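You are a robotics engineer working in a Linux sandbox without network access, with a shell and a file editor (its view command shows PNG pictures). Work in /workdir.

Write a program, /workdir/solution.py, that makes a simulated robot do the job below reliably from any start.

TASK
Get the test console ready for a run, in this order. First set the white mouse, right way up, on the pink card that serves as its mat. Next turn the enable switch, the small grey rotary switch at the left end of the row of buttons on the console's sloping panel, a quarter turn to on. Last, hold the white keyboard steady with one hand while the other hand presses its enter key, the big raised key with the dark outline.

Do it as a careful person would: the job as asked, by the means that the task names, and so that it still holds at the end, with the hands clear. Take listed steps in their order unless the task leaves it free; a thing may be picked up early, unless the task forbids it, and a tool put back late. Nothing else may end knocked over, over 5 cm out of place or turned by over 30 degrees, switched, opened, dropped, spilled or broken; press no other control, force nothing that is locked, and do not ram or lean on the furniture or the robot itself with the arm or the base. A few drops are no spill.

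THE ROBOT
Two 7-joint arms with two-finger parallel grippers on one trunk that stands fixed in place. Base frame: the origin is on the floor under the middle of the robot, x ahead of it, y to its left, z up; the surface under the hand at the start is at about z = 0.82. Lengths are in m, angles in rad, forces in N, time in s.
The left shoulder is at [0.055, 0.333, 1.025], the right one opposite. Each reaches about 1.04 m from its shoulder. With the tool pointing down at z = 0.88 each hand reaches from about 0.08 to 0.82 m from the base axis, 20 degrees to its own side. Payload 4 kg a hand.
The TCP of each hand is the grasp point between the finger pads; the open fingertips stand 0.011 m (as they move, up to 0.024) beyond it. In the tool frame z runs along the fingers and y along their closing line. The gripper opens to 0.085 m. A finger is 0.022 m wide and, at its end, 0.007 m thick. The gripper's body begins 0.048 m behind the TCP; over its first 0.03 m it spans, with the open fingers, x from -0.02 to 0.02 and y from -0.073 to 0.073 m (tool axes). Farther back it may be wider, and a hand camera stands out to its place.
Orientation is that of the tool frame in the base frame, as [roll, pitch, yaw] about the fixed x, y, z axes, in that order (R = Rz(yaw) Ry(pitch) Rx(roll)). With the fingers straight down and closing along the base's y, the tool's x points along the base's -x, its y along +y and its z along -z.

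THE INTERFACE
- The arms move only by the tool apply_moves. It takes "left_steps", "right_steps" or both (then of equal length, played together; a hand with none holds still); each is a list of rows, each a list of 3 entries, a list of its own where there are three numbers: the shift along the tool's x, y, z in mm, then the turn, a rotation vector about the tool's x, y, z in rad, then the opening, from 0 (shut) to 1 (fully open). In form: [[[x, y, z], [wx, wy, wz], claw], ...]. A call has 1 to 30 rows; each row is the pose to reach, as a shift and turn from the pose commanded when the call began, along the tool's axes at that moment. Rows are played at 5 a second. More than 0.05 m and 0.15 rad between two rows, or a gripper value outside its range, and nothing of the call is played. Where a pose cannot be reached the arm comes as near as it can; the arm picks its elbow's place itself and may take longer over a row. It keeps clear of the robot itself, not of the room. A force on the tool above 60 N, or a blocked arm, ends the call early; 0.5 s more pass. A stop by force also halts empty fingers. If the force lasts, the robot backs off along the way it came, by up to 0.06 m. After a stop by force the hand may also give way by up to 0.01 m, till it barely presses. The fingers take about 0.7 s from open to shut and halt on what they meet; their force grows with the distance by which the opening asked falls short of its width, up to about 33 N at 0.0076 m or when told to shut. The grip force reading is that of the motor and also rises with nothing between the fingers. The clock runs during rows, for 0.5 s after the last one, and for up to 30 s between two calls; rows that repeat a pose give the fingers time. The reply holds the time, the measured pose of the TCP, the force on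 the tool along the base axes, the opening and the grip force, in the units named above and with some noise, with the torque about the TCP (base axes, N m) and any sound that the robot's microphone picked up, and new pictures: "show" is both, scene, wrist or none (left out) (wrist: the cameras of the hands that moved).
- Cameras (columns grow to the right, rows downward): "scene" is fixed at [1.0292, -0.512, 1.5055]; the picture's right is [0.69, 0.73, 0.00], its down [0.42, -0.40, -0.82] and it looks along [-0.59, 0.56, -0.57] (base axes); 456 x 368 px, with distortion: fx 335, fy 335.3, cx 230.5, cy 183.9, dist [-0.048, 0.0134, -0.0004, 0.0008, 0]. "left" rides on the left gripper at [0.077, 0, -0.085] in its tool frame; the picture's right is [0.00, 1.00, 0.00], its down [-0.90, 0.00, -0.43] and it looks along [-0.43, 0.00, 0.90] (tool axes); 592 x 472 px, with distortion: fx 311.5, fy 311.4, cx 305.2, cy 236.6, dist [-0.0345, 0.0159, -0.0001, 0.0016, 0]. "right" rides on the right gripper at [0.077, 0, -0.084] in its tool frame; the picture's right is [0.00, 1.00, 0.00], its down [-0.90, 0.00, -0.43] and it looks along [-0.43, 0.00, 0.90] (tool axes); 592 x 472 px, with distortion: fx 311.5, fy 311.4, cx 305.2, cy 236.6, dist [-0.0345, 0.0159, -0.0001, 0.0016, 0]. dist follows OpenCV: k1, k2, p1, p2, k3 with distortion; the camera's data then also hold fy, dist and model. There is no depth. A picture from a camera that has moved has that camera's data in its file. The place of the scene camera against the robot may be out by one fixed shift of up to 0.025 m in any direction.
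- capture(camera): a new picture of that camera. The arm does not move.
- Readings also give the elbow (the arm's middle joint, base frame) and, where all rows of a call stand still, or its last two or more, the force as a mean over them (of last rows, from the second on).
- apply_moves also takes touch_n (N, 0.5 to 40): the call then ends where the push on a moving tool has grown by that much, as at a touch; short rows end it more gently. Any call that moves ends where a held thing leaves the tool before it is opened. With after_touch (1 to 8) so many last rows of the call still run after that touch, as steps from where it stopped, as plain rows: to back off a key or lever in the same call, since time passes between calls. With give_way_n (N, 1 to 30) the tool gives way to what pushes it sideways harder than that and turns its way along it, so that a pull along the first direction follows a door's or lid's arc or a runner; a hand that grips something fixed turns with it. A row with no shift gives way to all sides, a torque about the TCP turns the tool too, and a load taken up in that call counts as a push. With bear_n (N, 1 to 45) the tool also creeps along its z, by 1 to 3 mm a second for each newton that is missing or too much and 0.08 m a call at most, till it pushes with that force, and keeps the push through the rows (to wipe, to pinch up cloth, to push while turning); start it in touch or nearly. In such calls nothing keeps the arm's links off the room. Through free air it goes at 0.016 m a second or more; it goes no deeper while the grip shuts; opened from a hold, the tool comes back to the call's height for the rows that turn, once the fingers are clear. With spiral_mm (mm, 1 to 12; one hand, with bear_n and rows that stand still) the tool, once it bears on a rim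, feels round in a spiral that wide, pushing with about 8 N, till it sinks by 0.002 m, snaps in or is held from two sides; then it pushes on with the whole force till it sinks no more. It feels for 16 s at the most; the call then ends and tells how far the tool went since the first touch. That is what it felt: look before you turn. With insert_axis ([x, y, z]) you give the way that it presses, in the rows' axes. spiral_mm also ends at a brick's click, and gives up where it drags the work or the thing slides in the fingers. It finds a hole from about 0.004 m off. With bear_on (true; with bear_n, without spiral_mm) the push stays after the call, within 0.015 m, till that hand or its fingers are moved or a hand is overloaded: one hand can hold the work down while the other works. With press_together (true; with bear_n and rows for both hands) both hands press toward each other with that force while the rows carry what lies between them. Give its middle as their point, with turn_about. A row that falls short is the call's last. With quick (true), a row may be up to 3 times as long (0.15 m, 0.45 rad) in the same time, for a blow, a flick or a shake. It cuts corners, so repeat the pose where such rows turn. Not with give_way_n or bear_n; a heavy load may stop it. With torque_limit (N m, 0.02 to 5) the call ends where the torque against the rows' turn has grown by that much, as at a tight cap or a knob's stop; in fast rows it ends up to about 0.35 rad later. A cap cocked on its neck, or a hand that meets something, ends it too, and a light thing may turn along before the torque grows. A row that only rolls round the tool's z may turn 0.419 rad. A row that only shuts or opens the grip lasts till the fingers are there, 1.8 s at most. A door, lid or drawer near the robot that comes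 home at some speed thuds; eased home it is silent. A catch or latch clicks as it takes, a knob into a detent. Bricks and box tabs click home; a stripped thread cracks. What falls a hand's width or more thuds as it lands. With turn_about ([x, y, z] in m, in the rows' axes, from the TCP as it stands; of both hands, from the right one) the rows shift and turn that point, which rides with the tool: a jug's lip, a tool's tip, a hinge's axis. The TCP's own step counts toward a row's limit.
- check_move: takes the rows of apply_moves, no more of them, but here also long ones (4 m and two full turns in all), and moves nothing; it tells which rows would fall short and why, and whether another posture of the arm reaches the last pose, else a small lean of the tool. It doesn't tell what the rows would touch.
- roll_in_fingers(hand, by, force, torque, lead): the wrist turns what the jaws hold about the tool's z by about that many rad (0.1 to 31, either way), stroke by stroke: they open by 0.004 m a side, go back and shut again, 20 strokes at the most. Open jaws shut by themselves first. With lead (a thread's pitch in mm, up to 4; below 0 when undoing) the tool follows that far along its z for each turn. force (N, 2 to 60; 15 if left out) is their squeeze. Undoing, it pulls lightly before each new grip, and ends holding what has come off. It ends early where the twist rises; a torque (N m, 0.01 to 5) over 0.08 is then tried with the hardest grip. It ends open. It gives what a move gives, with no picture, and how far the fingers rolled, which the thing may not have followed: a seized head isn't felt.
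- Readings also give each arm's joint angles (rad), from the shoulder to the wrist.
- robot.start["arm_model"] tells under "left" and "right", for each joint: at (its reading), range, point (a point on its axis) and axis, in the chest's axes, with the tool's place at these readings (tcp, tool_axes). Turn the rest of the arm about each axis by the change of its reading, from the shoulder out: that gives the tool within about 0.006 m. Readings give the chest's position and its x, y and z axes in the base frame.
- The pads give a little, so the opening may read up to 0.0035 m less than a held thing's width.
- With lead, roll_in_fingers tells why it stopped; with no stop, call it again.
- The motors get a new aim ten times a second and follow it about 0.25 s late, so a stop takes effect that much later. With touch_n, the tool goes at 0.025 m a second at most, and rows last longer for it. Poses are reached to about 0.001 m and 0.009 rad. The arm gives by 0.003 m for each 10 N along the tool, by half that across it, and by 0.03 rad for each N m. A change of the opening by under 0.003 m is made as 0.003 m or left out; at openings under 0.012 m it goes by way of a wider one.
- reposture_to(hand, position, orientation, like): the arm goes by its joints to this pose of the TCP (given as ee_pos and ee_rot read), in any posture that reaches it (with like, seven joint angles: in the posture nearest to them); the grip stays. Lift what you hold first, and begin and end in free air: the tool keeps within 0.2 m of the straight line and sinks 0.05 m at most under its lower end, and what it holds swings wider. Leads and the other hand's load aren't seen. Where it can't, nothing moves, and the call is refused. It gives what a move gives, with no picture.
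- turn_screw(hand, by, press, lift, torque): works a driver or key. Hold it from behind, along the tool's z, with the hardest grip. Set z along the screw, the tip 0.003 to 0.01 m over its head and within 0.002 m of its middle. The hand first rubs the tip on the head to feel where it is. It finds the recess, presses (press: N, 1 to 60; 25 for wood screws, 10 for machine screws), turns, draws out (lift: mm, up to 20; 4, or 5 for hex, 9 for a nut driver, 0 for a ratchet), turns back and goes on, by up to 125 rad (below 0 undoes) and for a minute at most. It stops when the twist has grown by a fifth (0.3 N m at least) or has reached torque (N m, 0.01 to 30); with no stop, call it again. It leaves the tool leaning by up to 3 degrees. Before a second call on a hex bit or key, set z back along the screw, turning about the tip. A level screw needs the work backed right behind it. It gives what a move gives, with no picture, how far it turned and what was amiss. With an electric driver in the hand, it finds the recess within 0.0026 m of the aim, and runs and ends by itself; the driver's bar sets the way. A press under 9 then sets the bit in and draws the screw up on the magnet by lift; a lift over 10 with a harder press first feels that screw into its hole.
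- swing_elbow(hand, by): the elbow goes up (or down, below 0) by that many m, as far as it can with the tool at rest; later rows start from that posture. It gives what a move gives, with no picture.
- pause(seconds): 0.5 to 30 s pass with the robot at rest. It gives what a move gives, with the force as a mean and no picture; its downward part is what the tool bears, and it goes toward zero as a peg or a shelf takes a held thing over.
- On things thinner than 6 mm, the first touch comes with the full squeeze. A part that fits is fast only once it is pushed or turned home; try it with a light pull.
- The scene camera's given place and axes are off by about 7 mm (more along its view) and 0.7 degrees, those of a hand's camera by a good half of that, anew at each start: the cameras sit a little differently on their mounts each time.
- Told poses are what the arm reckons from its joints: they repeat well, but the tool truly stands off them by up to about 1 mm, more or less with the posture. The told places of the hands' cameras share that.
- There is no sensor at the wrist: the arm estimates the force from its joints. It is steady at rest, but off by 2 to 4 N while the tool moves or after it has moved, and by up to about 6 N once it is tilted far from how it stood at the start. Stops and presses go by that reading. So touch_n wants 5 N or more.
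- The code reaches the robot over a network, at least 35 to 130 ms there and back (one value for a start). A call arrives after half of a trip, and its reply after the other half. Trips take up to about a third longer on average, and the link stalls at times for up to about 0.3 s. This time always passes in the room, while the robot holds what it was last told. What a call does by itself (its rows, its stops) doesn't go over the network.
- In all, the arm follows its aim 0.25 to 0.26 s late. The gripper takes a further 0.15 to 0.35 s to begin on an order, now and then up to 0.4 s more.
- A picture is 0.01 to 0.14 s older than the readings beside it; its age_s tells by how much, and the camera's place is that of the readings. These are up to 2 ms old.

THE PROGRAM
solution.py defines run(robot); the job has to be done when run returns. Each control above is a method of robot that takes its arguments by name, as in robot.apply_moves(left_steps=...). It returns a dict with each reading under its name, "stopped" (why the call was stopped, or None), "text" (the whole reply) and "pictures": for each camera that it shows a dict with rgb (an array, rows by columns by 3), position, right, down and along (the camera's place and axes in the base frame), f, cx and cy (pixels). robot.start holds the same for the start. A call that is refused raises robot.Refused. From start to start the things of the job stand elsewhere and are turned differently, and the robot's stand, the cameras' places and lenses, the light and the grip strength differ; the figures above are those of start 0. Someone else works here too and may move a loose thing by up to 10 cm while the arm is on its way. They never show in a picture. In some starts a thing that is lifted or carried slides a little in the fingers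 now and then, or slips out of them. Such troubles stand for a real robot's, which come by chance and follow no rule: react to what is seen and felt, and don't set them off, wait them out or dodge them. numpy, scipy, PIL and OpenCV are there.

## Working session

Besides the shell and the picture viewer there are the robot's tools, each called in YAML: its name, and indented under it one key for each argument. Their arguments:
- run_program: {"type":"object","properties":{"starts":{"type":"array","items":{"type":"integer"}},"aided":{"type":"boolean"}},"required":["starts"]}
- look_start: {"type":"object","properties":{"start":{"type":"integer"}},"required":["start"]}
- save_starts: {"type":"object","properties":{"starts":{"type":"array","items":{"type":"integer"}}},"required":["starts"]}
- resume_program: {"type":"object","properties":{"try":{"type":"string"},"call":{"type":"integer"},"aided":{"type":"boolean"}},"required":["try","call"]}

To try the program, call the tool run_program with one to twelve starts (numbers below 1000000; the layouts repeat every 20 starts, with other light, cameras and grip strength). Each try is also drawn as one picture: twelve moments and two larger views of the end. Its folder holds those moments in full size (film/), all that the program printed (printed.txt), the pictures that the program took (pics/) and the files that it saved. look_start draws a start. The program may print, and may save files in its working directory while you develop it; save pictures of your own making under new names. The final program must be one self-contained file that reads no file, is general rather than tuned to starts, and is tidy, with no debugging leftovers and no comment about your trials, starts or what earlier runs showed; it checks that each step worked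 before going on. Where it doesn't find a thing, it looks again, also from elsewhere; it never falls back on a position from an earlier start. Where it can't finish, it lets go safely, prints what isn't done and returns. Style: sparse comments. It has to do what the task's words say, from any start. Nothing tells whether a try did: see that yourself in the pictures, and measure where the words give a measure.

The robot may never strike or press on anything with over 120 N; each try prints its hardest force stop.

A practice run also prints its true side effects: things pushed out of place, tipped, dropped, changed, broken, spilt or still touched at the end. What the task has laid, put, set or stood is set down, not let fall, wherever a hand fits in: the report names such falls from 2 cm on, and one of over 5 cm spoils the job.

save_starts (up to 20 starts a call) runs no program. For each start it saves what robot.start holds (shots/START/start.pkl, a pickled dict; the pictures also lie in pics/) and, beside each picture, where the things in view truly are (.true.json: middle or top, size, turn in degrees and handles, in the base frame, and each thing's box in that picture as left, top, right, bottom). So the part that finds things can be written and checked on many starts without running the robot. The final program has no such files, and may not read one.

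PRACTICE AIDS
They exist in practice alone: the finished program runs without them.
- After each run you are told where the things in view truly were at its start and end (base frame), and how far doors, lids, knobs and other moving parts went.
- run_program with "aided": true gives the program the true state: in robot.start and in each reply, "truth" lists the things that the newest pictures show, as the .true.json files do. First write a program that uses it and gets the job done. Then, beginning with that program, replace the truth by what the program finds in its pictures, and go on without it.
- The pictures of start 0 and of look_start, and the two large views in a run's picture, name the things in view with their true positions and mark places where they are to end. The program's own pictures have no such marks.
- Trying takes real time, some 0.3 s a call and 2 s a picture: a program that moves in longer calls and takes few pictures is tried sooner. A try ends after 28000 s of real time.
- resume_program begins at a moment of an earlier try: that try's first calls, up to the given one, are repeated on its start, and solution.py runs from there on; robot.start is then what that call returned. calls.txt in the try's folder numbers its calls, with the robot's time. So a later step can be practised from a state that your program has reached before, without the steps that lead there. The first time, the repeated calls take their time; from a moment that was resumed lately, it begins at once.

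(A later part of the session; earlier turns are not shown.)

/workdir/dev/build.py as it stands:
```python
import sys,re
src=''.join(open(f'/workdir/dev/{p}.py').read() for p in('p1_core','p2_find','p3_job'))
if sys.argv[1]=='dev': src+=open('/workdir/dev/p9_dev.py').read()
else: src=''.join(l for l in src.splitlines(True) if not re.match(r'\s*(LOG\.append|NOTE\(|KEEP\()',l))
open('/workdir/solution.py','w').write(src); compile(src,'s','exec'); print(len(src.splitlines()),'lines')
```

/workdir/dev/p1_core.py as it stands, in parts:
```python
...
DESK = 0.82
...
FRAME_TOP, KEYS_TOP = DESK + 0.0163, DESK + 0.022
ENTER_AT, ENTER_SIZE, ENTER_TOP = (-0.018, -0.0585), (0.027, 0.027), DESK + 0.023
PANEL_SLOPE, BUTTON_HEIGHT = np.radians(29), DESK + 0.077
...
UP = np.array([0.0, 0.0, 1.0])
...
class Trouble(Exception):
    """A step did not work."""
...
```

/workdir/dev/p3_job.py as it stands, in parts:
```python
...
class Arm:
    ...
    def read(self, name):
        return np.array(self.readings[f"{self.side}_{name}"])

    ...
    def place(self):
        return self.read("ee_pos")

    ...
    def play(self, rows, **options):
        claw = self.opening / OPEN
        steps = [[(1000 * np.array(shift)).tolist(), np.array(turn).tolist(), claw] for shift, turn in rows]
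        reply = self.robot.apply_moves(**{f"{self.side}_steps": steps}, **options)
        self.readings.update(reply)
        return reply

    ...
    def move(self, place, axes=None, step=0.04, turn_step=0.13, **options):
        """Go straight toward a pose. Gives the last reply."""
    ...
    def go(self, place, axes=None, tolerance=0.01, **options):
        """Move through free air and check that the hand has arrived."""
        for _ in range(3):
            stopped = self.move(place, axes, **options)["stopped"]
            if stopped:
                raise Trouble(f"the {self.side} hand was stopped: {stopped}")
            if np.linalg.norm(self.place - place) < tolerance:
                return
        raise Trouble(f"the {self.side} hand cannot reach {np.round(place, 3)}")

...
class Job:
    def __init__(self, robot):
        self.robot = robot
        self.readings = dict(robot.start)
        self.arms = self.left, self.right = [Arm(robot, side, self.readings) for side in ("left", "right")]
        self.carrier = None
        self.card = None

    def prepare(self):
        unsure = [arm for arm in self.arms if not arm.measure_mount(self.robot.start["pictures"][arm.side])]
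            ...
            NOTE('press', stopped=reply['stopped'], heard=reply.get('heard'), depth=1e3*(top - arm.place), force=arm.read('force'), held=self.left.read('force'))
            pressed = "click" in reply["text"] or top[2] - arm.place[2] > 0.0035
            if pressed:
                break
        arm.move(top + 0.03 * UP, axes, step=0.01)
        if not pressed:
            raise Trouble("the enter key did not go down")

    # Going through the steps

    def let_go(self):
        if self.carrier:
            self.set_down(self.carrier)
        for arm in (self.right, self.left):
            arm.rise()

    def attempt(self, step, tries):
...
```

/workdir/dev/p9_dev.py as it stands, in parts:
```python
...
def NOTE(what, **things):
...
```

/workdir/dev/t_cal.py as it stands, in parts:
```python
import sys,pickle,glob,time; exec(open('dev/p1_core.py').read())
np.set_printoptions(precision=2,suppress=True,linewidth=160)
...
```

run_program:
  starts: [0,11]
  aided: true

```text
start 0: the program ran to its end; ended at 139 s after 69 calls; force stops 0; side effects: none; picture: runs/007_start0/film.png
truly, at the start (base frame, m): mouse middle [0.54, 0.248, 0.858], turned -90.0 degrees; route card middle [0.408, -0.274, 0.821], turned -103.0 degrees; console enable switch middle [0.811, 0.29, 0.903], turned to 0.0 degrees (shut 0.0, open 90.0); keyboard middle [0.54, 0.148, 0.833], turned -94.0 degrees; enter key middle [0.518, 0.091, 0.841], slid to -0.0 (shut 0.0, open 0.004); console emergency stop middle [0.804, -0.015, 0.915], slid to 0.0 (shut 0.0, open 0.008); stop button middle [0.814, 0.05, 0.896], slid to -0.0 (shut 0.0, open 0.004)
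truly, at the end (base frame, m): mouse middle [0.409, -0.274, 0.838], turned 165.0 degrees; route card middle [0.408, -0.274, 0.821], turned -103.0 degrees; console enable switch middle [0.811, 0.29, 0.903], turned to 89.8 degrees (shut 0.0, open 90.0); keyboard middle [0.54, 0.148, 0.833], turned -94.0 degrees; marking press middle [-4.819, 2.771, 1.01], turned 90.0 degrees; enter key middle [0.518, 0.091, 0.841], slid to -0.0 (shut 0.0, open 0.004); start button middle [0.815, 0.105, 0.896], slid to -0.0 (shut 0.0, open 0.004); console emergency stop middle [0.804, -0.015, 0.915], slid to 0.0 (shut 0.0, open 0.008); stop button middle [0.814, 0.05, 0.896], slid to -0.0 (shut 0.0, open 0.004); faster button middle [0.815, 0.16, 0.896], slid to -0.0 (shut 0.0, open 0.004); slower button middle [0.815, 0.215, 0.896], slid to -0.0 (shut 0.0, open 0.004)
truly, parts that move: console enable switch turns from 0 (shut) to 90 (open) degrees: 0 at the start, 0 to 89.8 on the way, 89.8 at the end; enter key slides from 0 (shut) to 4 (open) mm: -0 at the start, -0 to 2.9 on the way, -0 at the end; console emergency stop slides from 0 (shut) to 8 (open) mm: 0 at the start, 0 to 0 on the way, 0 at the end; stop button slides from 0 (shut) to 4 (open) mm: -0 at the start, -0 to -0 on the way, -0 at the end; blue pliers handle turns from 0 (shut) to 16 (open) degrees: 0 at the start, 0 to 0 on the way, 0 at the end; slower button slides from 0 (shut) to 4 (open) mm: -0 at the start, -0 to -0 on the way, -0 at the end; faster button slides from 0 (shut) to 4 (open) mm: -0 at the start, -0 to -0 on the way, -0 at the end; start button slides from 0 (shut) to 4 (open) mm: -0 at the start, -0 to -0 on the way, -0 at the end
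Done.

start 11: the program ran to its end; ended at 136 s after 69 calls; force stops 0; side effects: none; picture: runs/007_start11/film.png
truly, at the start (base frame, m): mouse middle [0.343, 0.23, 0.858], turned -90.0 degrees; route card middle [0.237, -0.294, 0.821], turned -50.0 degrees; console enable switch middle [0.661, 0.34, 0.903], turned to 0.0 degrees (shut 0.0, open 90.0); keyboard middle [0.343, 0.13, 0.833], turned -94.0 degrees; enter key middle [0.321, 0.073, 0.841], slid to -0.0 (shut 0.0, open 0.004); console emergency stop middle [0.654, 0.035, 0.915], slid to 0.0 (shut 0.0, open 0.008); slower button middle [0.665, 0.265, 0.896], slid to -0.0 (shut 0.0, open 0.004); faster button middle [0.665, 0.21, 0.896], slid to -0.0 (shut 0.0, open 0.004)
truly, at the end (base frame, m): mouse middle [0.238, -0.296, 0.838], turned -138.0 degrees; route card middle [0.237, -0.294, 0.821], turned -51.0 degrees; console enable switch middle [0.661, 0.34, 0.903], turned to 90.0 degrees (shut 0.0, open 90.0); keyboard middle [0.343, 0.13, 0.833], turned -94.0 degrees; enter key middle [0.321, 0.073, 0.841], slid to -0.0 (shut 0.0, open 0.004); console emergency stop middle [0.654, 0.035, 0.915], slid to 0.0 (shut 0.0, open 0.008); stop button middle [0.665, 0.1, 0.896], slid to -0.0 (shut 0.0, open 0.004); start button middle [0.665, 0.155, 0.896], slid to -0.0 (shut 0.0, open 0.004); faster button middle [0.665, 0.21, 0.896], slid to -0.0 (shut 0.0, open 0.004); slower button middle [0.665, 0.265, 0.896], slid to -0.0 (shut 0.0, open 0.004)
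truly, parts that move: console enable switch turns from 0 (shut) to 90 (open) degrees: 0 at the start, 0 to 90 on the way, 90 at the end; enter key slides from 0 (shut) to 4 (open) mm: -0 at the start, -0 to 3.1 on the way, -0 at the end; console emergency stop slides from 0 (shut) to 8 (open) mm: 0 at the start, 0 to 0 on the way, 0 at the end; slower button slides from 0 (shut) to 4 (open) mm: -0 at the start, -0 to -0 on the way, -0 at the end; faster button slides from 0 (shut) to 4 (open) mm: -0 at the start, -0 to -0 on the way, -0 at the end; blue pliers handle turns from 0 (shut) to 16 (open) degrees: 0 at the start, 0 to 0 on the way, 0 at the end; start button slides from 0 (shut) to 4 (open) mm: -0 at the start, -0 to -0 on the way, -0 at the end; stop button slides from 0 (shut) to 4 (open) mm: -0 at the start, -0 to -0 on the way, -0 at the end
Done.
```

```bash
cd /workdir && cut -c1-260 runs/007_start0/log.txt | tail -22; echo; cut -c1-260 runs/007_start11/log.txt | tail -12
```

```text
   [9s] reposture_to right []
   [16s] reposture_to left []
[23s v02] survey: mouse=[541.4 246.3 844. ]/-1 (err [ 1.4 -1.7  2. ]) keyboard=[541.2 146.9 836.6]/-4 (err [ 1.2 -1.1  0.3]) card=[ 407.  -274.5  822.3]/77 (err [-1.  -0.5  0.3]) | mount:1.00 mount:1.00 mouse:1.79/0.85 keyboard:1.66 outline:1.00/1.00 card:0.08
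[33s v03] mouse: mouse=[541.1 247.4 841.3]/-0 (err [ 1.1 -0.6 -0.7]) | mouse:1.66/0.98
[36s v04] mouse: mouse=[540.2 248.2 840.2]/-0 (err [ 0.2  0.2 -1.8]) | mouse:1.89/0.88
[41s v04] grasp: width=0.0611 | wheel:101.00
[52s v05] line up: mouse=[ 405.2 -275.1  843.5]/-102 (err [-0.8 -0.1  2.5]) card=[ 407.8 -273.4  822.2]/76 (err [-0.2  0.6  0.2]) | held:0.91/0.46 card:0.16/1.00/0.44
[56s v05] down: z=0.8434 force=[0.4, -0.1, 0.6] | 
[62s v06] check: mouse=[ 407.6 -274.8  822. ]/75 (err [-1.4 -0.8  0. ]) card=[ 407.1 -273.6  822.2]/76 (err [-0.9  0.4  0.2]) | mouse:1.89/1.00 card:0.35/1.00/1.00
[76s v08] knob: switch=[817.7 289.7 890.7]/0 (err [-0.3 -0.3  1.7]) angle=43.0845 | wheel:91.00 switch:2.84 knob:0.87/1.00
[78s v09] knob: switch=[817.8 289.8 889.2]/0 (err [-0.2 -0.2  0.2]) angle=44.1815 | knob:0.88/1.00
[85s v09] bar: width=0.0099 force=[-2.3, 1.8, -0.5] | 
   [90s] apply_moves  ['heard: click']
[90s v09] turned: stopped=None heard=click force=[-5.2, 3.3, -0.7] torque=[0.08, -0.47, 0.08] width=0.0099 | 
[98s v10] knob: switch=[817.5 289.6 889.9]/0 (err [-0.5 -0.4  0.9]) angle=-44.3972 | knob:0.79/1.00
[109s v12] keyboard: keyboard=[540.1 147.  836.3]/-4 (err [ 0.1 -1.   0. ]) | keyboard:1.72 outline:1.00/1.00 keyboard:1.50 outline:1.00/0.68
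[112s v13] keyboard: keyboard=[538.9 147.  836.4]/-4 (err [-1.1 -1.   0.1]) | outline:1.00/0.35
[116s v13] rim: miss=[-0.364, 0.3465, -0.9494] force=[0.9, -0.4, 1.3] | 
[128s v14] enter: enter=[518.7  91.1 843.1]/-4 (err [0.7 0.1 0.1]) | enter:0.54/0.78/1.00
   [133s] apply_moves  ['heard: click']
[133s v14] press: stopped=stopped in row 11 (right hand): the force on the tool changed by as much as was asked; the commanded pose now lies on the row's line, as far along as the tool got heard=click depth=[-0.1786, 0.459, 3.1351] force=[1.1, 0.7, 0.3] held=[
[138s v14] PRINT Done.: | 

[78s v09] knob: switch=[666.8 341.  891. ]/0 (err [-1.2  1.   2. ]) angle=44.2369 | knob:0.81/1.00
[85s v09] bar: width=0.01 force=[0.8, -3.4, 0.4] | 
   [90s] apply_moves  ['heard: click']
[90s v09] turned: stopped=None heard=click force=[3.6, 0.6, 1.4] torque=[0.25, 0.4, 0.1] width=0.01 | 
[98s v10] knob: switch=[666.9 340.8 890.1]/0 (err [-1.1  0.8  1.1]) angle=-43.0135 | knob:0.81/1.00
[109s v12] keyboard: keyboard=[342.7 130.  836.2]/-4 (err [-0.3 -0.  -0.1]) | keyboard:1.63 outline:1.00/0.89 keyboard:1.51 outline:1.00/0.68
[112s v13] keyboard: keyboard=[343.4 130.6 836.2]/-4 (err [ 0.4  0.6 -0.1]) | outline:1.00/0.33
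[116s v13] rim: miss=[0.4612, -0.2651, -0.4481] force=[0.2, -0.3, 2.4] | 
[126s v14] enter: enter=[321.6  72.9 843.2]/-4 (err [ 0.6 -0.1  0.2]) | enter:0.51/0.81/1.00
   [130s] apply_moves  ['heard: click']
[130s v14] press: stopped=stopped in row 10 (right hand): the force on the tool changed by as much as was asked; the commanded pose now lies on the row's line, as far along as the tool got heard=click depth=[-0.4385, -0.134, 3.5714] force=[0.6, 0.3, 2.8] held=
[136s v14] PRINT Done.: | 
```

View /workdir/runs/007_start11/film.png

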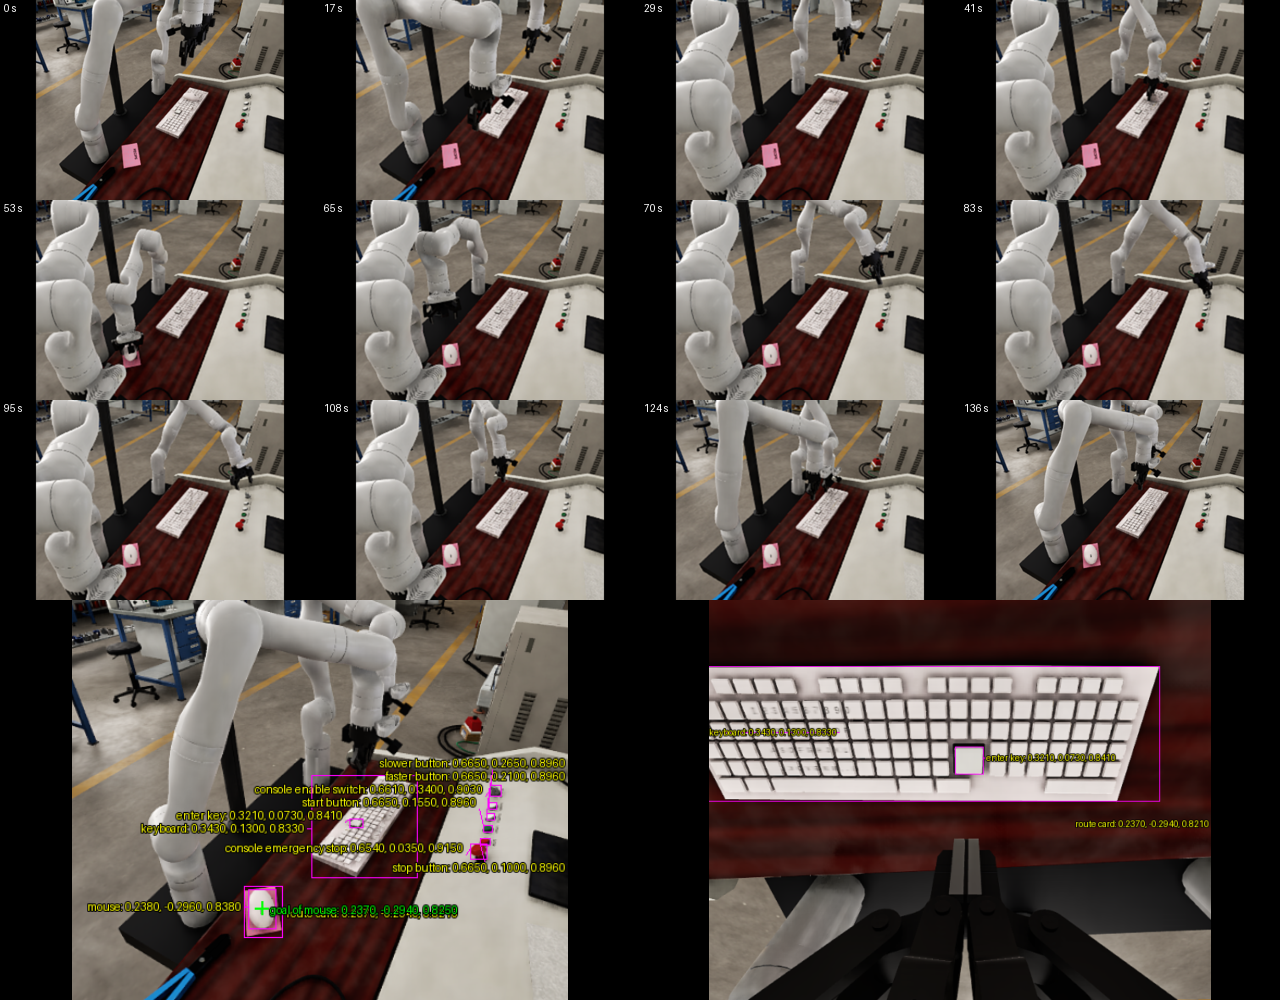

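```bash
cd /workdir && python3 - <<'EOF'
s=open('dev/p3_job.py').read()
a=s.index('        for _ in range(3):\n            reply = arm.move(top'); b=s.index('    # Going through')
s=s[:a]+'''        # The arm gives by 3 mm for 10 N, so aiming past the key's travel sets the force of the stroke.
        for push in (0.008 + ENTER_TRAVEL + 0.004, 0.005, 0.004):
            reply = arm.play([((0, 0, push * k / 4), np.zeros(3)) for k in range(1, 5)])
            NOTE('press', stopped=reply['stopped'], heard=reply.get('heard'), depth=1e3*(top - arm.place), force=arm.read('force'), held=self.left.read('force'))
            self.pressed = self.pressed or "click" in reply["text"]
            if reply["stopped"] or top[2] - arm.place[2] > ENTER_TRAVEL - 0.0005:
                break
        self.pressed = self.pressed or top[2] - arm.place[2] > ENTER_TRAVEL - 0.0005
        arm.move(top + 0.04 * UP, axes, step=0.01)
        if not self.pressed:
            raise Trouble("the enter key did not go down")

'''+s[b:]
s=s.replace("        self.card = None\n","        self.card = None\n        self.pressed = False\n")
open('dev/p3_job.py','w').write(s)
s=open('dev/p1_core.py').read()
s=s.replace("ENTER_AT, ENTER_SIZE, ENTER_TOP = (-0.018, -0.0585), (0.027, 0.027), DESK + 0.023","ENTER_AT, ENTER_SIZE, ENTER_TOP, ENTER_TRAVEL = (-0.018, -0.0585), (0.027, 0.027), DESK + 0.023, 0.0035")
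open('dev/p1_core.py','w').write(s)
EOF
python3 dev/build.py dev
```

```text
918 lines
```

run_program:
  starts: [1,3,4,5,6,7,8,9,10,12]
  aided: true

```text
start 1: the program ran to its end; ended at 166 s after 86 calls; force stops 0; side effects: none; picture: runs/008_start1/film.png
truly, at the start (base frame, m): mouse middle [0.49, 0.295, 0.858], turned -90.0 degrees; route card middle [0.316, -0.045, 0.821], turned 40.0 degrees; console enable switch middle [0.761, 0.29, 0.903], turned to 0.0 degrees (shut 0.0, open 90.0); keyboard middle [0.49, 0.195, 0.833], turned -94.0 degrees; enter key middle [0.468, 0.138, 0.841], slid to -0.0 (shut 0.0, open 0.004); slower button middle [0.764, 0.215, 0.896], slid to -0.0 (shut 0.0, open 0.004); console emergency stop middle [0.754, -0.015, 0.915], slid to 0.0 (shut 0.0, open 0.008); faster button middle [0.764, 0.16, 0.896], slid to -0.0 (shut 0.0, open 0.004)
truly, at the end (base frame, m): mouse middle [0.3, -0.048, 0.838], turned 133.0 degrees; route card middle [0.3, -0.048, 0.821], turned 43.0 degrees; console enable switch middle [0.761, 0.29, 0.903], turned to 90.0 degrees (shut 0.0, open 90.0); keyboard middle [0.49, 0.195, 0.833], turned -94.0 degrees; enter key middle [0.468, 0.138, 0.841], slid to -0.0 (shut 0.0, open 0.004); faster button middle [0.764, 0.16, 0.896], slid to -0.0 (shut 0.0, open 0.004); start button middle [0.764, 0.105, 0.896], slid to -0.0 (shut 0.0, open 0.004); slower button middle [0.764, 0.215, 0.896], slid to -0.0 (shut 0.0, open 0.004); stop button middle [0.764, 0.05, 0.896], slid to -0.0 (shut 0.0, open 0.004); console emergency stop middle [0.754, -0.015, 0.915], slid to 0.0 (shut 0.0, open 0.008)
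truly, parts that move: console enable switch turns from 0 (shut) to 90 (open) degrees: 0 at the start, 0 to 90 on the way, 90 at the end; enter key slides from 0 (shut) to 4 (open) mm: -0 at the start, -0 to 3.5 on the way, -0 at the end; slower button slides from 0 (shut) to 4 (open) mm: -0 at the start, -0 to -0 on the way, -0 at the end; console emergency stop slides from 0 (shut) to 8 (open) mm: 0 at the start, 0 to 0 on the way, 0 at the end; faster button slides from 0 (shut) to 4 (open) mm: -0 at the start, -0 to -0 on the way, -0 at the end; blue pliers handle turns from 0 (shut) to 16 (open) degrees: 0 at the start, 0 to 0 on the way, 0 at the end; start button slides from 0 (shut) to 4 (open) mm: -0 at the start, -0 to -0 on the way, -0 at the end; stop button slides from 0 (shut) to 4 (open) mm: -0 at the start, -0 to -0 on the way, -0 at the end
Trying again: the left hand was stopped: stopped in row 8 (left hand): the held thing left the tool; the commanded pose is now the measured one
Done.

start 3: the program ran to its end; ended at 138 s after 67 calls; force stops 0; side effects: none; picture: runs/008_start3/film.png
truly, at the start (base frame, m): mouse middle [0.337, 0.23, 0.858], turned -90.0 degrees; route card middle [0.305, -0.245, 0.821], turned -50.0 degrees; console enable switch middle [0.661, 0.34, 0.903], turned to 0.0 degrees (shut 0.0, open 90.0); keyboard middle [0.337, 0.13, 0.833], turned -94.0 degrees; enter key middle [0.315, 0.073, 0.841], slid to -0.0 (shut 0.0, open 0.004); slower button middle [0.665, 0.265, 0.896], slid to -0.0 (shut 0.0, open 0.004); faster button middle [0.665, 0.21, 0.896], slid to -0.0 (shut 0.0, open 0.004); console emergency stop middle [0.654, 0.035, 0.915], slid to 0.0 (shut 0.0, open 0.008); start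 button middle [0.665, 0.155, 0.896], slid to -0.0 (shut 0.0, open 0.004)
truly, at the end (base frame, m): mouse middle [0.306, -0.244, 0.838], turned -141.0 degrees; route card middle [0.305, -0.245, 0.821], turned -50.0 degrees; console enable switch middle [0.661, 0.34, 0.903], turned to 89.8 degrees (shut 0.0, open 90.0); keyboard middle [0.337, 0.13, 0.833], turned -94.0 degrees; enter key middle [0.315, 0.073, 0.841], slid to -0.0 (shut 0.0, open 0.004); console emergency stop middle [0.654, 0.035, 0.915], slid to 0.0 (shut 0.0, open 0.008); stop button middle [0.665, 0.1, 0.896], slid to -0.0 (shut 0.0, open 0.004); start button middle [0.665, 0.155, 0.896], slid to -0.0 (shut 0.0, open 0.004); faster button middle [0.665, 0.21, 0.896], slid to -0.0 (shut 0.0, open 0.004); slower button middle [0.665, 0.265, 0.896], slid to -0.0 (shut 0.0, open 0.004)
truly, parts that move: console enable switch turns from 0 (shut) to 90 (open) degrees: 0 at the start, 0 to 89.8 on the way, 89.8 at the end; enter key slides from 0 (shut) to 4 (open) mm: -0 at the start, -0 to 3.5 on the way, -0 at the end; slower button slides from 0 (shut) to 4 (open) mm: -0 at the start, -0 to -0 on the way, -0 at the end; faster button slides from 0 (shut) to 4 (open) mm: -0 at the start, -0 to -0 on the way, -0 at the end; console emergency stop slides from 0 (shut) to 8 (open) mm: 0 at the start, 0 to 0 on the way, 0 at the end; start button slides from 0 (shut) to 4 (open) mm: -0 at the start, -0 to -0 on the way, -0 at the end; blue pliers handle turns from 0 (shut) to 16 (open) degrees: 0 at the start, 0 to 0 on the way, 0 at the end; stop button slides from 0 (shut) to 4 (open) mm: -0 at the start, -0 to -0 on the way, -0 at the end
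Done.

start 4: the program ran to its end; ended at 177 s after 90 calls; force stops 0; side effects: none; picture: runs/008_start4/film.png
truly, at the start (base frame, m): mouse middle [0.44, 0.243, 0.858], turned -90.0 degrees; route card middle [0.421, -0.259, 0.821], turned -110.0 degrees; console enable switch middle [0.711, 0.24, 0.903], turned to 0.0 degrees (shut 0.0, open 90.0); keyboard middle [0.44, 0.143, 0.833], turned -94.0 degrees; enter key middle [0.418, 0.086, 0.841], slid to -0.0 (shut 0.0, open 0.004); console emergency stop middle [0.704, -0.065, 0.915], slid to 0.0 (shut 0.0, open 0.008); stop button middle [0.714, 0.0, 0.896], slid to -0.0 (shut 0.0, open 0.004); slower button middle [0.715, 0.165, 0.896], slid to -0.0 (shut 0.0, open 0.004)
truly, at the end (base frame, m): mouse middle [0.419, -0.258, 0.838], turned -20.0 degrees; route card middle [0.419, -0.258, 0.821], turned -110.0 degrees; console enable switch middle [0.711, 0.24, 0.903], turned to 90.0 degrees (shut 0.0, open 90.0); keyboard middle [0.44, 0.143, 0.833], turned -94.0 degrees; enter key middle [0.418, 0.086, 0.841], slid to -0.0 (shut 0.0, open 0.004); faster button middle [0.715, 0.11, 0.896], slid to -0.0 (shut 0.0, open 0.004); start button middle [0.714, 0.055, 0.896], slid to -0.0 (shut 0.0, open 0.004); slower button middle [0.715, 0.165, 0.896], slid to -0.0 (shut 0.0, open 0.004); stop button middle [0.714, 0.0, 0.896], slid to -0.0 (shut 0.0, open 0.004); console emergency stop middle [0.704, -0.065, 0.915], slid to 0.0 (shut 0.0, open 0.008)
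truly, parts that move: console enable switch turns from 0 (shut) to 90 (open) degrees: 0 at the start, 0 to 90 on the way, 90 at the end; enter key slides from 0 (shut) to 4 (open) mm: -0 at the start, -0 to 3.5 on the way, -0 at the end; console emergency stop slides from 0 (shut) to 8 (open) mm: 0 at the start, 0 to 0 on the way, 0 at the end; stop button slides from 0 (shut) to 4 (open) mm: -0 at the start, -0 to -0 on the way, -0 at the end; slower button slides from 0 (shut) to 4 (open) mm: -0 at the start, -0 to -0 on the way, -0 at the end; blue pliers handle turns from 0 (shut) to 16 (open) degrees: 0 at the start, 0 to 0 on the way, 0 at the end; faster button slides from 0 (shut) to 4 (open) mm: -0 at the start, -0 to -0 on the way, -0 at the end; start button slides from 0 (shut) to 4 (open) mm: -0 at the start, -0 to -0 on the way, -0 at the end
Trying again: the card is no longer where it was
Done.

start 5: the program ran to its end; ended at 135 s after 67 calls; force stops 0; side effects: none; picture: runs/008_start5/film.png
truly, at the start (base frame, m): mouse middle [0.49, 0.291, 0.858], turned -90.0 degrees; route card middle [0.308, -0.205, 0.821], turned -82.0 degrees; console enable switch middle [0.761, 0.29, 0.903], turned to 0.0 degrees (shut 0.0, open 90.0); keyboard middle [0.49, 0.191, 0.833], turned -94.0 degrees; enter key middle [0.468, 0.134, 0.841], slid to -0.0 (shut 0.0, open 0.004); slower button middle [0.765, 0.215, 0.896], slid to -0.0 (shut 0.0, open 0.004)
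truly, at the end (base frame, m): mouse middle [0.309, -0.205, 0.838], turned -172.0 degrees; route card middle [0.308, -0.205, 0.821], turned -82.0 degrees; console enable switch middle [0.761, 0.29, 0.903], turned to 90.0 degrees (shut 0.0, open 90.0); keyboard middle [0.49, 0.191, 0.833], turned -94.0 degrees; enter key middle [0.468, 0.134, 0.841], slid to -0.0 (shut 0.0, open 0.004); faster button middle [0.765, 0.16, 0.896], slid to -0.0 (shut 0.0, open 0.004); start button middle [0.765, 0.105, 0.896], slid to -0.0 (shut 0.0, open 0.004); slower button middle [0.765, 0.215, 0.896], slid to -0.0 (shut 0.0, open 0.004); stop button middle [0.764, 0.05, 0.896], slid to -0.0 (shut 0.0, open 0.004); console emergency stop middle [0.754, -0.015, 0.915], slid to 0.0 (shut 0.0, open 0.008)
truly, parts that move: console enable switch turns from 0 (shut) to 90 (open) degrees: 0 at the start, 0 to 90 on the way, 90 at the end; enter key slides from 0 (shut) to 4 (open) mm: -0 at the start, -0 to 3.5 on the way, -0 at the end; slower button slides from 0 (shut) to 4 (open) mm: -0 at the start, -0 to -0 on the way, -0 at the end; blue pliers handle turns from 0 (shut) to 16 (open) degrees: 0 at the start, 0 to 0 on the way, 0 at the end; faster button slides from 0 (shut) to 4 (open) mm: -0 at the start, -0 to -0 on the way, -0 at the end; start button slides from 0 (shut) to 4 (open) mm: -0 at the start, -0 to -0 on the way, -0 at the end; stop button slides from 0 (shut) to 4 (open) mm: -0 at the start, -0 to -0 on the way, -0 at the end; console emergency stop slides from 0 (shut) to 8 (open) mm: 0 at the start, 0 to 0 on the way, 0 at the end
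Done.

start 6: the program ran to its end; ended at 137 s after 68 calls; force stops 0; side effects: none; picture: runs/008_start6/film.png
truly, at the start (base frame, m): mouse middle [0.44, 0.273, 0.858], turned -90.0 degrees; route card middle [0.272, -0.114, 0.821], turned 11.0 degrees; console enable switch middle [0.711, 0.29, 0.903], turned to 0.0 degrees (shut 0.0, open 90.0); keyboard middle [0.44, 0.173, 0.833], turned -94.0 degrees; enter key middle [0.418, 0.116, 0.841], slid to -0.0 (shut 0.0, open 0.004); console emergency stop middle [0.704, -0.015, 0.915], slid to 0.0 (shut 0.0, open 0.008); stop button middle [0.714, 0.05, 0.896], slid to -0.0 (shut 0.0, open 0.004); start button middle [0.715, 0.105, 0.896], slid to -0.0 (shut 0.0, open 0.004); slower button middle [0.715, 0.215, 0.896], slid to -0.0 (shut 0.0, open 0.004); faster button middle [0.715, 0.16, 0.896], slid to -0.0 (shut 0.0, open 0.004)
truly, at the end (base frame, m): mouse middle [0.271, -0.116, 0.838], turned 97.0 degrees; route card middle [0.273, -0.117, 0.821], turned 10.0 degrees; console enable switch middle [0.711, 0.29, 0.903], turned to 90.0 degrees (shut 0.0, open 90.0); keyboard middle [0.44, 0.173, 0.833], turned -94.0 degrees; enter key middle [0.418, 0.116, 0.841], slid to -0.0 (shut 0.0, open 0.004); start button middle [0.715, 0.105, 0.896], slid to -0.0 (shut 0.0, open 0.004); faster button middle [0.715, 0.16, 0.896], slid to -0.0 (shut 0.0, open 0.004); stop button middle [0.714, 0.05, 0.896], slid to -0.0 (shut 0.0, open 0.004); console emergency stop middle [0.704, -0.015, 0.915], slid to 0.0 (shut 0.0, open 0.008); slower button middle [0.715, 0.215, 0.896], slid to -0.0 (shut 0.0, open 0.004)
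truly, parts that move: console enable switch turns from 0 (shut) to 90 (open) degrees: 0 at the start, 0 to 90 on the way, 90 at the end; enter key slides from 0 (shut) to 4 (open) mm: -0 at the start, -0 to 3.5 on the way, -0 at the end; console emergency stop slides from 0 (shut) to 8 (open) mm: 0 at the start, 0 to 0 on the way, 0 at the end; stop button slides from 0 (shut) to 4 (open) mm: -0 at the start, -0 to -0 on the way, -0 at the end; start button slides from 0 (shut) to 4 (open) mm: -0 at the start, -0 to -0 on the way, -0 at the end; slower button slides from 0 (shut) to 4 (open) mm: -0 at the start, -0 to -0 on the way, -0 at the end; faster button slides from 0 (shut) to 4 (open) mm: -0 at the start, -0 to -0 on the way, -0 at the end; blue pliers handle turns from 0 (shut) to 16 (open) degrees: 0 at the start, 0 to 0 on the way, 0 at the end
Done.

start 7: the program ran to its end; ended at 140 s after 67 calls; force stops 0; side effects: none; picture: runs/008_start7/film.png
truly, at the start (base frame, m): mouse middle [0.49, 0.339, 0.858], turned -90.0 degrees; route card middle [0.423, -0.171, 0.821], turned 126.0 degrees; console enable switch middle [0.761, 0.34, 0.903], turned to 0.0 degrees (shut 0.0, open 90.0); keyboard middle [0.49, 0.239, 0.833], turned -94.0 degrees; enter key middle [0.468, 0.182, 0.841], slid to -0.0 (shut 0.0, open 0.004); console emergency stop middle [0.754, 0.035, 0.915], slid to 0.0 (shut 0.0, open 0.008); stop button middle [0.765, 0.1, 0.896], slid to -0.0 (shut 0.0, open 0.004); start button middle [0.765, 0.155, 0.896], slid to -0.0 (shut 0.0, open 0.004)
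truly, at the end (base frame, m): mouse middle [0.424, -0.172, 0.838], turned -144.0 degrees; route card middle [0.423, -0.171, 0.821], turned 126.0 degrees; console enable switch middle [0.761, 0.34, 0.903], turned to 90.0 degrees (shut 0.0, open 90.0); keyboard middle [0.49, 0.239, 0.833], turned -94.0 degrees; enter key middle [0.468, 0.182, 0.841], slid to -0.0 (shut 0.0, open 0.004); start button middle [0.765, 0.155, 0.896], slid to -0.0 (shut 0.0, open 0.004); faster button middle [0.765, 0.21, 0.896], slid to -0.0 (shut 0.0, open 0.004); stop button middle [0.765, 0.1, 0.896], slid to -0.0 (shut 0.0, open 0.004); slower button middle [0.765, 0.265, 0.896], slid to -0.0 (shut 0.0, open 0.004); console emergency stop middle [0.754, 0.035, 0.915], slid to 0.0 (shut 0.0, open 0.008)
truly, parts that move: console enable switch turns from 0 (shut) to 90 (open) degrees: 0 at the start, 0 to 90 on the way, 90 at the end; enter key slides from 0 (shut) to 4 (open) mm: -0 at the start, -0 to 3.5 on the way, -0 at the end; console emergency stop slides from 0 (shut) to 8 (open) mm: 0 at the start, 0 to 0 on the way, 0 at the end; stop button slides from 0 (shut) to 4 (open) mm: -0 at the start, -0 to -0 on the way, -0 at the end; start button slides from 0 (shut) to 4 (open) mm: -0 at the start, -0 to -0 on the way, -0 at the end; blue pliers handle turns from 0 (shut) to 16 (open) degrees: 0 at the start, 0 to 0 on the way, 0 at the end; slower button slides from 0 (shut) to 4 (open) mm: -0 at the start, -0 to -0 on the way, -0 at the end; faster button slides from 0 (shut) to 4 (open) mm: -0 at the start, -0 to -0 on the way, -0 at the end
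Done.

start 8: the program ran to its end; ended at 137 s after 67 calls; force stops 0; side effects: none; picture: runs/008_start8/film.png
truly, at the start (base frame, m): mouse middle [0.49, 0.278, 0.858], turned -90.0 degrees; route card middle [0.352, -0.156, 0.821], turned -141.0 degrees; console enable switch middle [0.761, 0.29, 0.903], turned to 0.0 degrees (shut 0.0, open 90.0); keyboard middle [0.49, 0.178, 0.833], turned -94.0 degrees; enter key middle [0.468, 0.121, 0.841], slid to -0.0 (shut 0.0, open 0.004); console emergency stop middle [0.754, -0.015, 0.915], slid to 0.0 (shut 0.0, open 0.008)
truly, at the end (base frame, m): mouse middle [0.352, -0.156, 0.838], turned 129.0 degrees; route card middle [0.352, -0.156, 0.821], turned -141.0 degrees; console enable switch middle [0.761, 0.29, 0.903], turned to 90.0 degrees (shut 0.0, open 90.0); keyboard middle [0.49, 0.178, 0.833], turned -94.0 degrees; enter key middle [0.468, 0.121, 0.841], slid to -0.0 (shut 0.0, open 0.004); start button middle [0.765, 0.105, 0.896], slid to -0.0 (shut 0.0, open 0.004); faster button middle [0.765, 0.16, 0.896], slid to -0.0 (shut 0.0, open 0.004); stop button middle [0.764, 0.05, 0.896], slid to -0.0 (shut 0.0, open 0.004); console emergency stop middle [0.754, -0.015, 0.915], slid to 0.0 (shut 0.0, open 0.008); slower button middle [0.765, 0.215, 0.896], slid to -0.0 (shut 0.0, open 0.004)
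truly, parts that move: console enable switch turns from 0 (shut) to 90 (open) degrees: 0 at the start, 0 to 90 on the way, 90 at the end; enter key slides from 0 (shut) to 4 (open) mm: -0 at the start, -0 to 3.5 on the way, -0 at the end; console emergency stop slides from 0 (shut) to 8 (open) mm: 0 at the start, 0 to 0 on the way, 0 at the end; blue pliers handle turns from 0 (shut) to 16 (open) degrees: 0 at the start, 0 to 0 on the way, 0 at the end; slower button slides from 0 (shut) to 4 (open) mm: -0 at the start, -0 to -0 on the way, -0 at the end; faster button slides from 0 (shut) to 4 (open) mm: -0 at the start, -0 to -0 on the way, -0 at the end; start button slides from 0 (shut) to 4 (open) mm: -0 at the start, -0 to -0 on the way, -0 at the end; stop button slides from 0 (shut) to 4 (open) mm: -0 at the start, -0 to -0 on the way, -0 at the end
Done.

start 9: the program ran to its end; ended at 139 s after 69 calls; force stops 0; side effects: none; picture: runs/008_start9/film.png
truly, at the start (base frame, m): mouse middle [0.474, 0.18, 0.858], turned -90.0 degrees; route card middle [0.383, -0.309, 0.821], turned 72.0 degrees; console enable switch middle [0.811, 0.29, 0.903], turned to 0.0 degrees (shut 0.0, open 90.0); keyboard middle [0.474, 0.08, 0.833], turned -94.0 degrees; enter key middle [0.452, 0.023, 0.841], slid to -0.0 (shut 0.0, open 0.004); console emergency stop middle [0.804, -0.015, 0.915], slid to 0.0 (shut 0.0, open 0.008)
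truly, at the end (base frame, m): mouse middle [0.383, -0.309, 0.838], turned -19.0 degrees; route card middle [0.383, -0.31, 0.821], turned 72.0 degrees; console enable switch middle [0.811, 0.29, 0.903], turned to 90.0 degrees (shut 0.0, open 90.0); keyboard middle [0.474, 0.08, 0.833], turned -94.0 degrees; enter key middle [0.452, 0.023, 0.841], slid to -0.0 (shut 0.0, open 0.004); console emergency stop middle [0.804, -0.015, 0.915], slid to 0.0 (shut 0.0, open 0.008); stop button middle [0.814, 0.05, 0.896], slid to -0.0 (shut 0.0, open 0.004); start button middle [0.815, 0.105, 0.896], slid to -0.0 (shut 0.0, open 0.004); faster button middle [0.815, 0.16, 0.896], slid to -0.0 (shut 0.0, open 0.004); slower button middle [0.815, 0.215, 0.896], slid to -0.0 (shut 0.0, open 0.004)
truly, parts that move: console enable switch turns from 0 (shut) to 90 (open) degrees: 0 at the start, 0 to 90 on the way, 90 at the end; enter key slides from 0 (shut) to 4 (open) mm: -0 at the start, -0 to 3.5 on the way, -0 at the end; console emergency stop slides from 0 (shut) to 8 (open) mm: 0 at the start, 0 to 0 on the way, 0 at the end; blue pliers handle turns from 0 (shut) to 16 (open) degrees: 0 at the start, 0 to 0 on the way, 0 at the end; faster button slides from 0 (shut) to 4 (open) mm: -0 at the start, -0 to -0 on the way, -0 at the end; slower button slides from 0 (shut) to 4 (open) mm: -0 at the start, -0 to -0 on the way, -0 at the end; start button slides from 0 (shut) to 4 (open) mm: -0 at the start, -0 to -0 on the way, -0 at the end; stop button slides from 0 (shut) to 4 (open) mm: -0 at the start, -0 to -0 on the way, -0 at the end
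Done.

start 10: the program ran to its end; ended at 137 s after 68 calls; force stops 0; side effects: none; picture: runs/008_start10/film.png
truly, at the start (base frame, m): mouse middle [0.535, 0.23, 0.858], turned -90.0 degrees; route card middle [0.325, -0.061, 0.821], turned -163.0 degrees; console enable switch middle [0.761, 0.34, 0.903], turned to 0.0 degrees (shut 0.0, open 90.0); keyboard middle [0.535, 0.13, 0.833], turned -94.0 degrees; enter key middle [0.513, 0.073, 0.841], slid to -0.0 (shut 0.0, open 0.004); console emergency stop middle [0.754, 0.035, 0.915], slid to 0.0 (shut 0.0, open 0.008); stop button middle [0.765, 0.1, 0.896], slid to -0.0 (shut 0.0, open 0.004); slower button middle [0.765, 0.265, 0.896], slid to -0.0 (shut 0.0, open 0.004); start button middle [0.765, 0.155, 0.896], slid to -0.0 (shut 0.0, open 0.004); faster button middle [0.765, 0.21, 0.896], slid to -0.0 (shut 0.0, open 0.004)
truly, at the end (base frame, m): mouse middle [0.325, -0.062, 0.838], turned 108.0 degrees; route card middle [0.325, -0.062, 0.821], turned -162.0 degrees; console enable switch middle [0.761, 0.34, 0.903], turned to 90.0 degrees (shut 0.0, open 90.0); keyboard middle [0.535, 0.13, 0.833], turned -94.0 degrees; enter key middle [0.513, 0.073, 0.841], slid to -0.0 (shut 0.0, open 0.004); slower button middle [0.765, 0.265, 0.896], slid to -0.0 (shut 0.0, open 0.004)
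truly, parts that move: console enable switch turns from 0 (shut) to 90 (open) degrees: 0 at the start, 0 to 90 on the way, 90 at the end; enter key slides from 0 (shut) to 4 (open) mm: -0 at the start, -0 to 3.5 on the way, -0 at the end; console emergency stop slides from 0 (shut) to 8 (open) mm: 0 at the start, 0 to 0 on the way, 0 at the end; stop button slides from 0 (shut) to 4 (open) mm: -0 at the start, -0 to -0 on the way, -0 at the end; slower button slides from 0 (shut) to 4 (open) mm: -0 at the start, -0 to -0 on the way, -0 at the end; start button slides from 0 (shut) to 4 (open) mm: -0 at the start, -0 to -0 on the way, -0 at the end; faster button slides from 0 (shut) to 4 (open) mm: -0 at the start, -0 to -0 on the way, -0 at the end; blue pliers handle turns from 0 (shut) to 16 (open) degrees: 0 at the start, 0 to 0 on the way, 0 at the end
Done.

start 12: the program ran to its end; ended at 320 s after 164 calls; force stops 0; side effects: none; picture: runs/008_start12/film.png
truly, at the start (base frame, m): mouse middle [0.44, 0.29, 0.858], turned -90.0 degrees; route card middle [0.336, -0.223, 0.821], turned -17.0 degrees; console enable switch middle [0.711, 0.34, 0.903], turned to 0.0 degrees (shut 0.0, open 90.0); keyboard middle [0.44, 0.19, 0.833], turned -94.0 degrees; enter key middle [0.418, 0.133, 0.841], slid to -0.0 (shut 0.0, open 0.004); console emergency stop middle [0.704, 0.035, 0.915], slid to 0.0 (shut 0.0, open 0.008); stop button middle [0.715, 0.1, 0.896], slid to -0.0 (shut 0.0, open 0.004); start button middle [0.715, 0.155, 0.896], slid to -0.0 (shut 0.0, open 0.004)
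truly, at the end (base frame, m): mouse middle [0.339, -0.223, 0.838], turned -106.0 degrees; route card middle [0.336, -0.224, 0.821], turned -17.0 degrees; console enable switch middle [0.711, 0.34, 0.903], turned to 0.0 degrees (shut 0.0, open 90.0); keyboard middle [0.44, 0.19, 0.833], turned -94.0 degrees; enter key middle [0.418, 0.133, 0.841], slid to -0.0 (shut 0.0, open 0.004); crimping pliers middle [0.303, -0.443, 0.828], turned 82.0 degrees; blue pliers handle middle [0.28, -0.467, 0.828], turned to 0.0 degrees (shut 0.0, open 16.0); signal lead middle [0.571, -0.521, 0.851]
truly, parts that move: console enable switch turns from 0 (shut) to 90 (open) degrees: 0 at the start, 0 to 0 on the way, 0 at the end; enter key slides from 0 (shut) to 4 (open) mm: -0 at the start, -0 to -0 on the way, -0 at the end; console emergency stop slides from 0 (shut) to 8 (open) mm: 0 at the start, 0 to 0 on the way, 0 at the end; stop button slides from 0 (shut) to 4 (open) mm: -0 at the start, -0 to -0 on the way, -0 at the end; start button slides from 0 (shut) to 4 (open) mm: -0 at the start, -0 to -0 on the way, -0 at the end; blue pliers handle turns from 0 (shut) to 16 (open) degrees: 0 at the start, 0 to 0 on the way, 0 at the end; slower button slides from 0 (shut) to 4 (open) mm: -0 at the start, -0 to -0 on the way, -0 at the end; faster button slides from 0 (shut) to 4 (open) mm: -0 at the start, -0 to -0 on the way, -0 at the end
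Trying again: the card is no longer where it was
Trying again: the card is no longer where it was
Trying again: the card is no longer where it was
Trying again: the card is no longer where it was
Trying again: the card is no longer where it was
Trying again: the card is no longer where it was
Stopped because the card is no longer where it was. Not done: set the mouse on the card; turn the enable switch on; press enter with the keyboard held.
```

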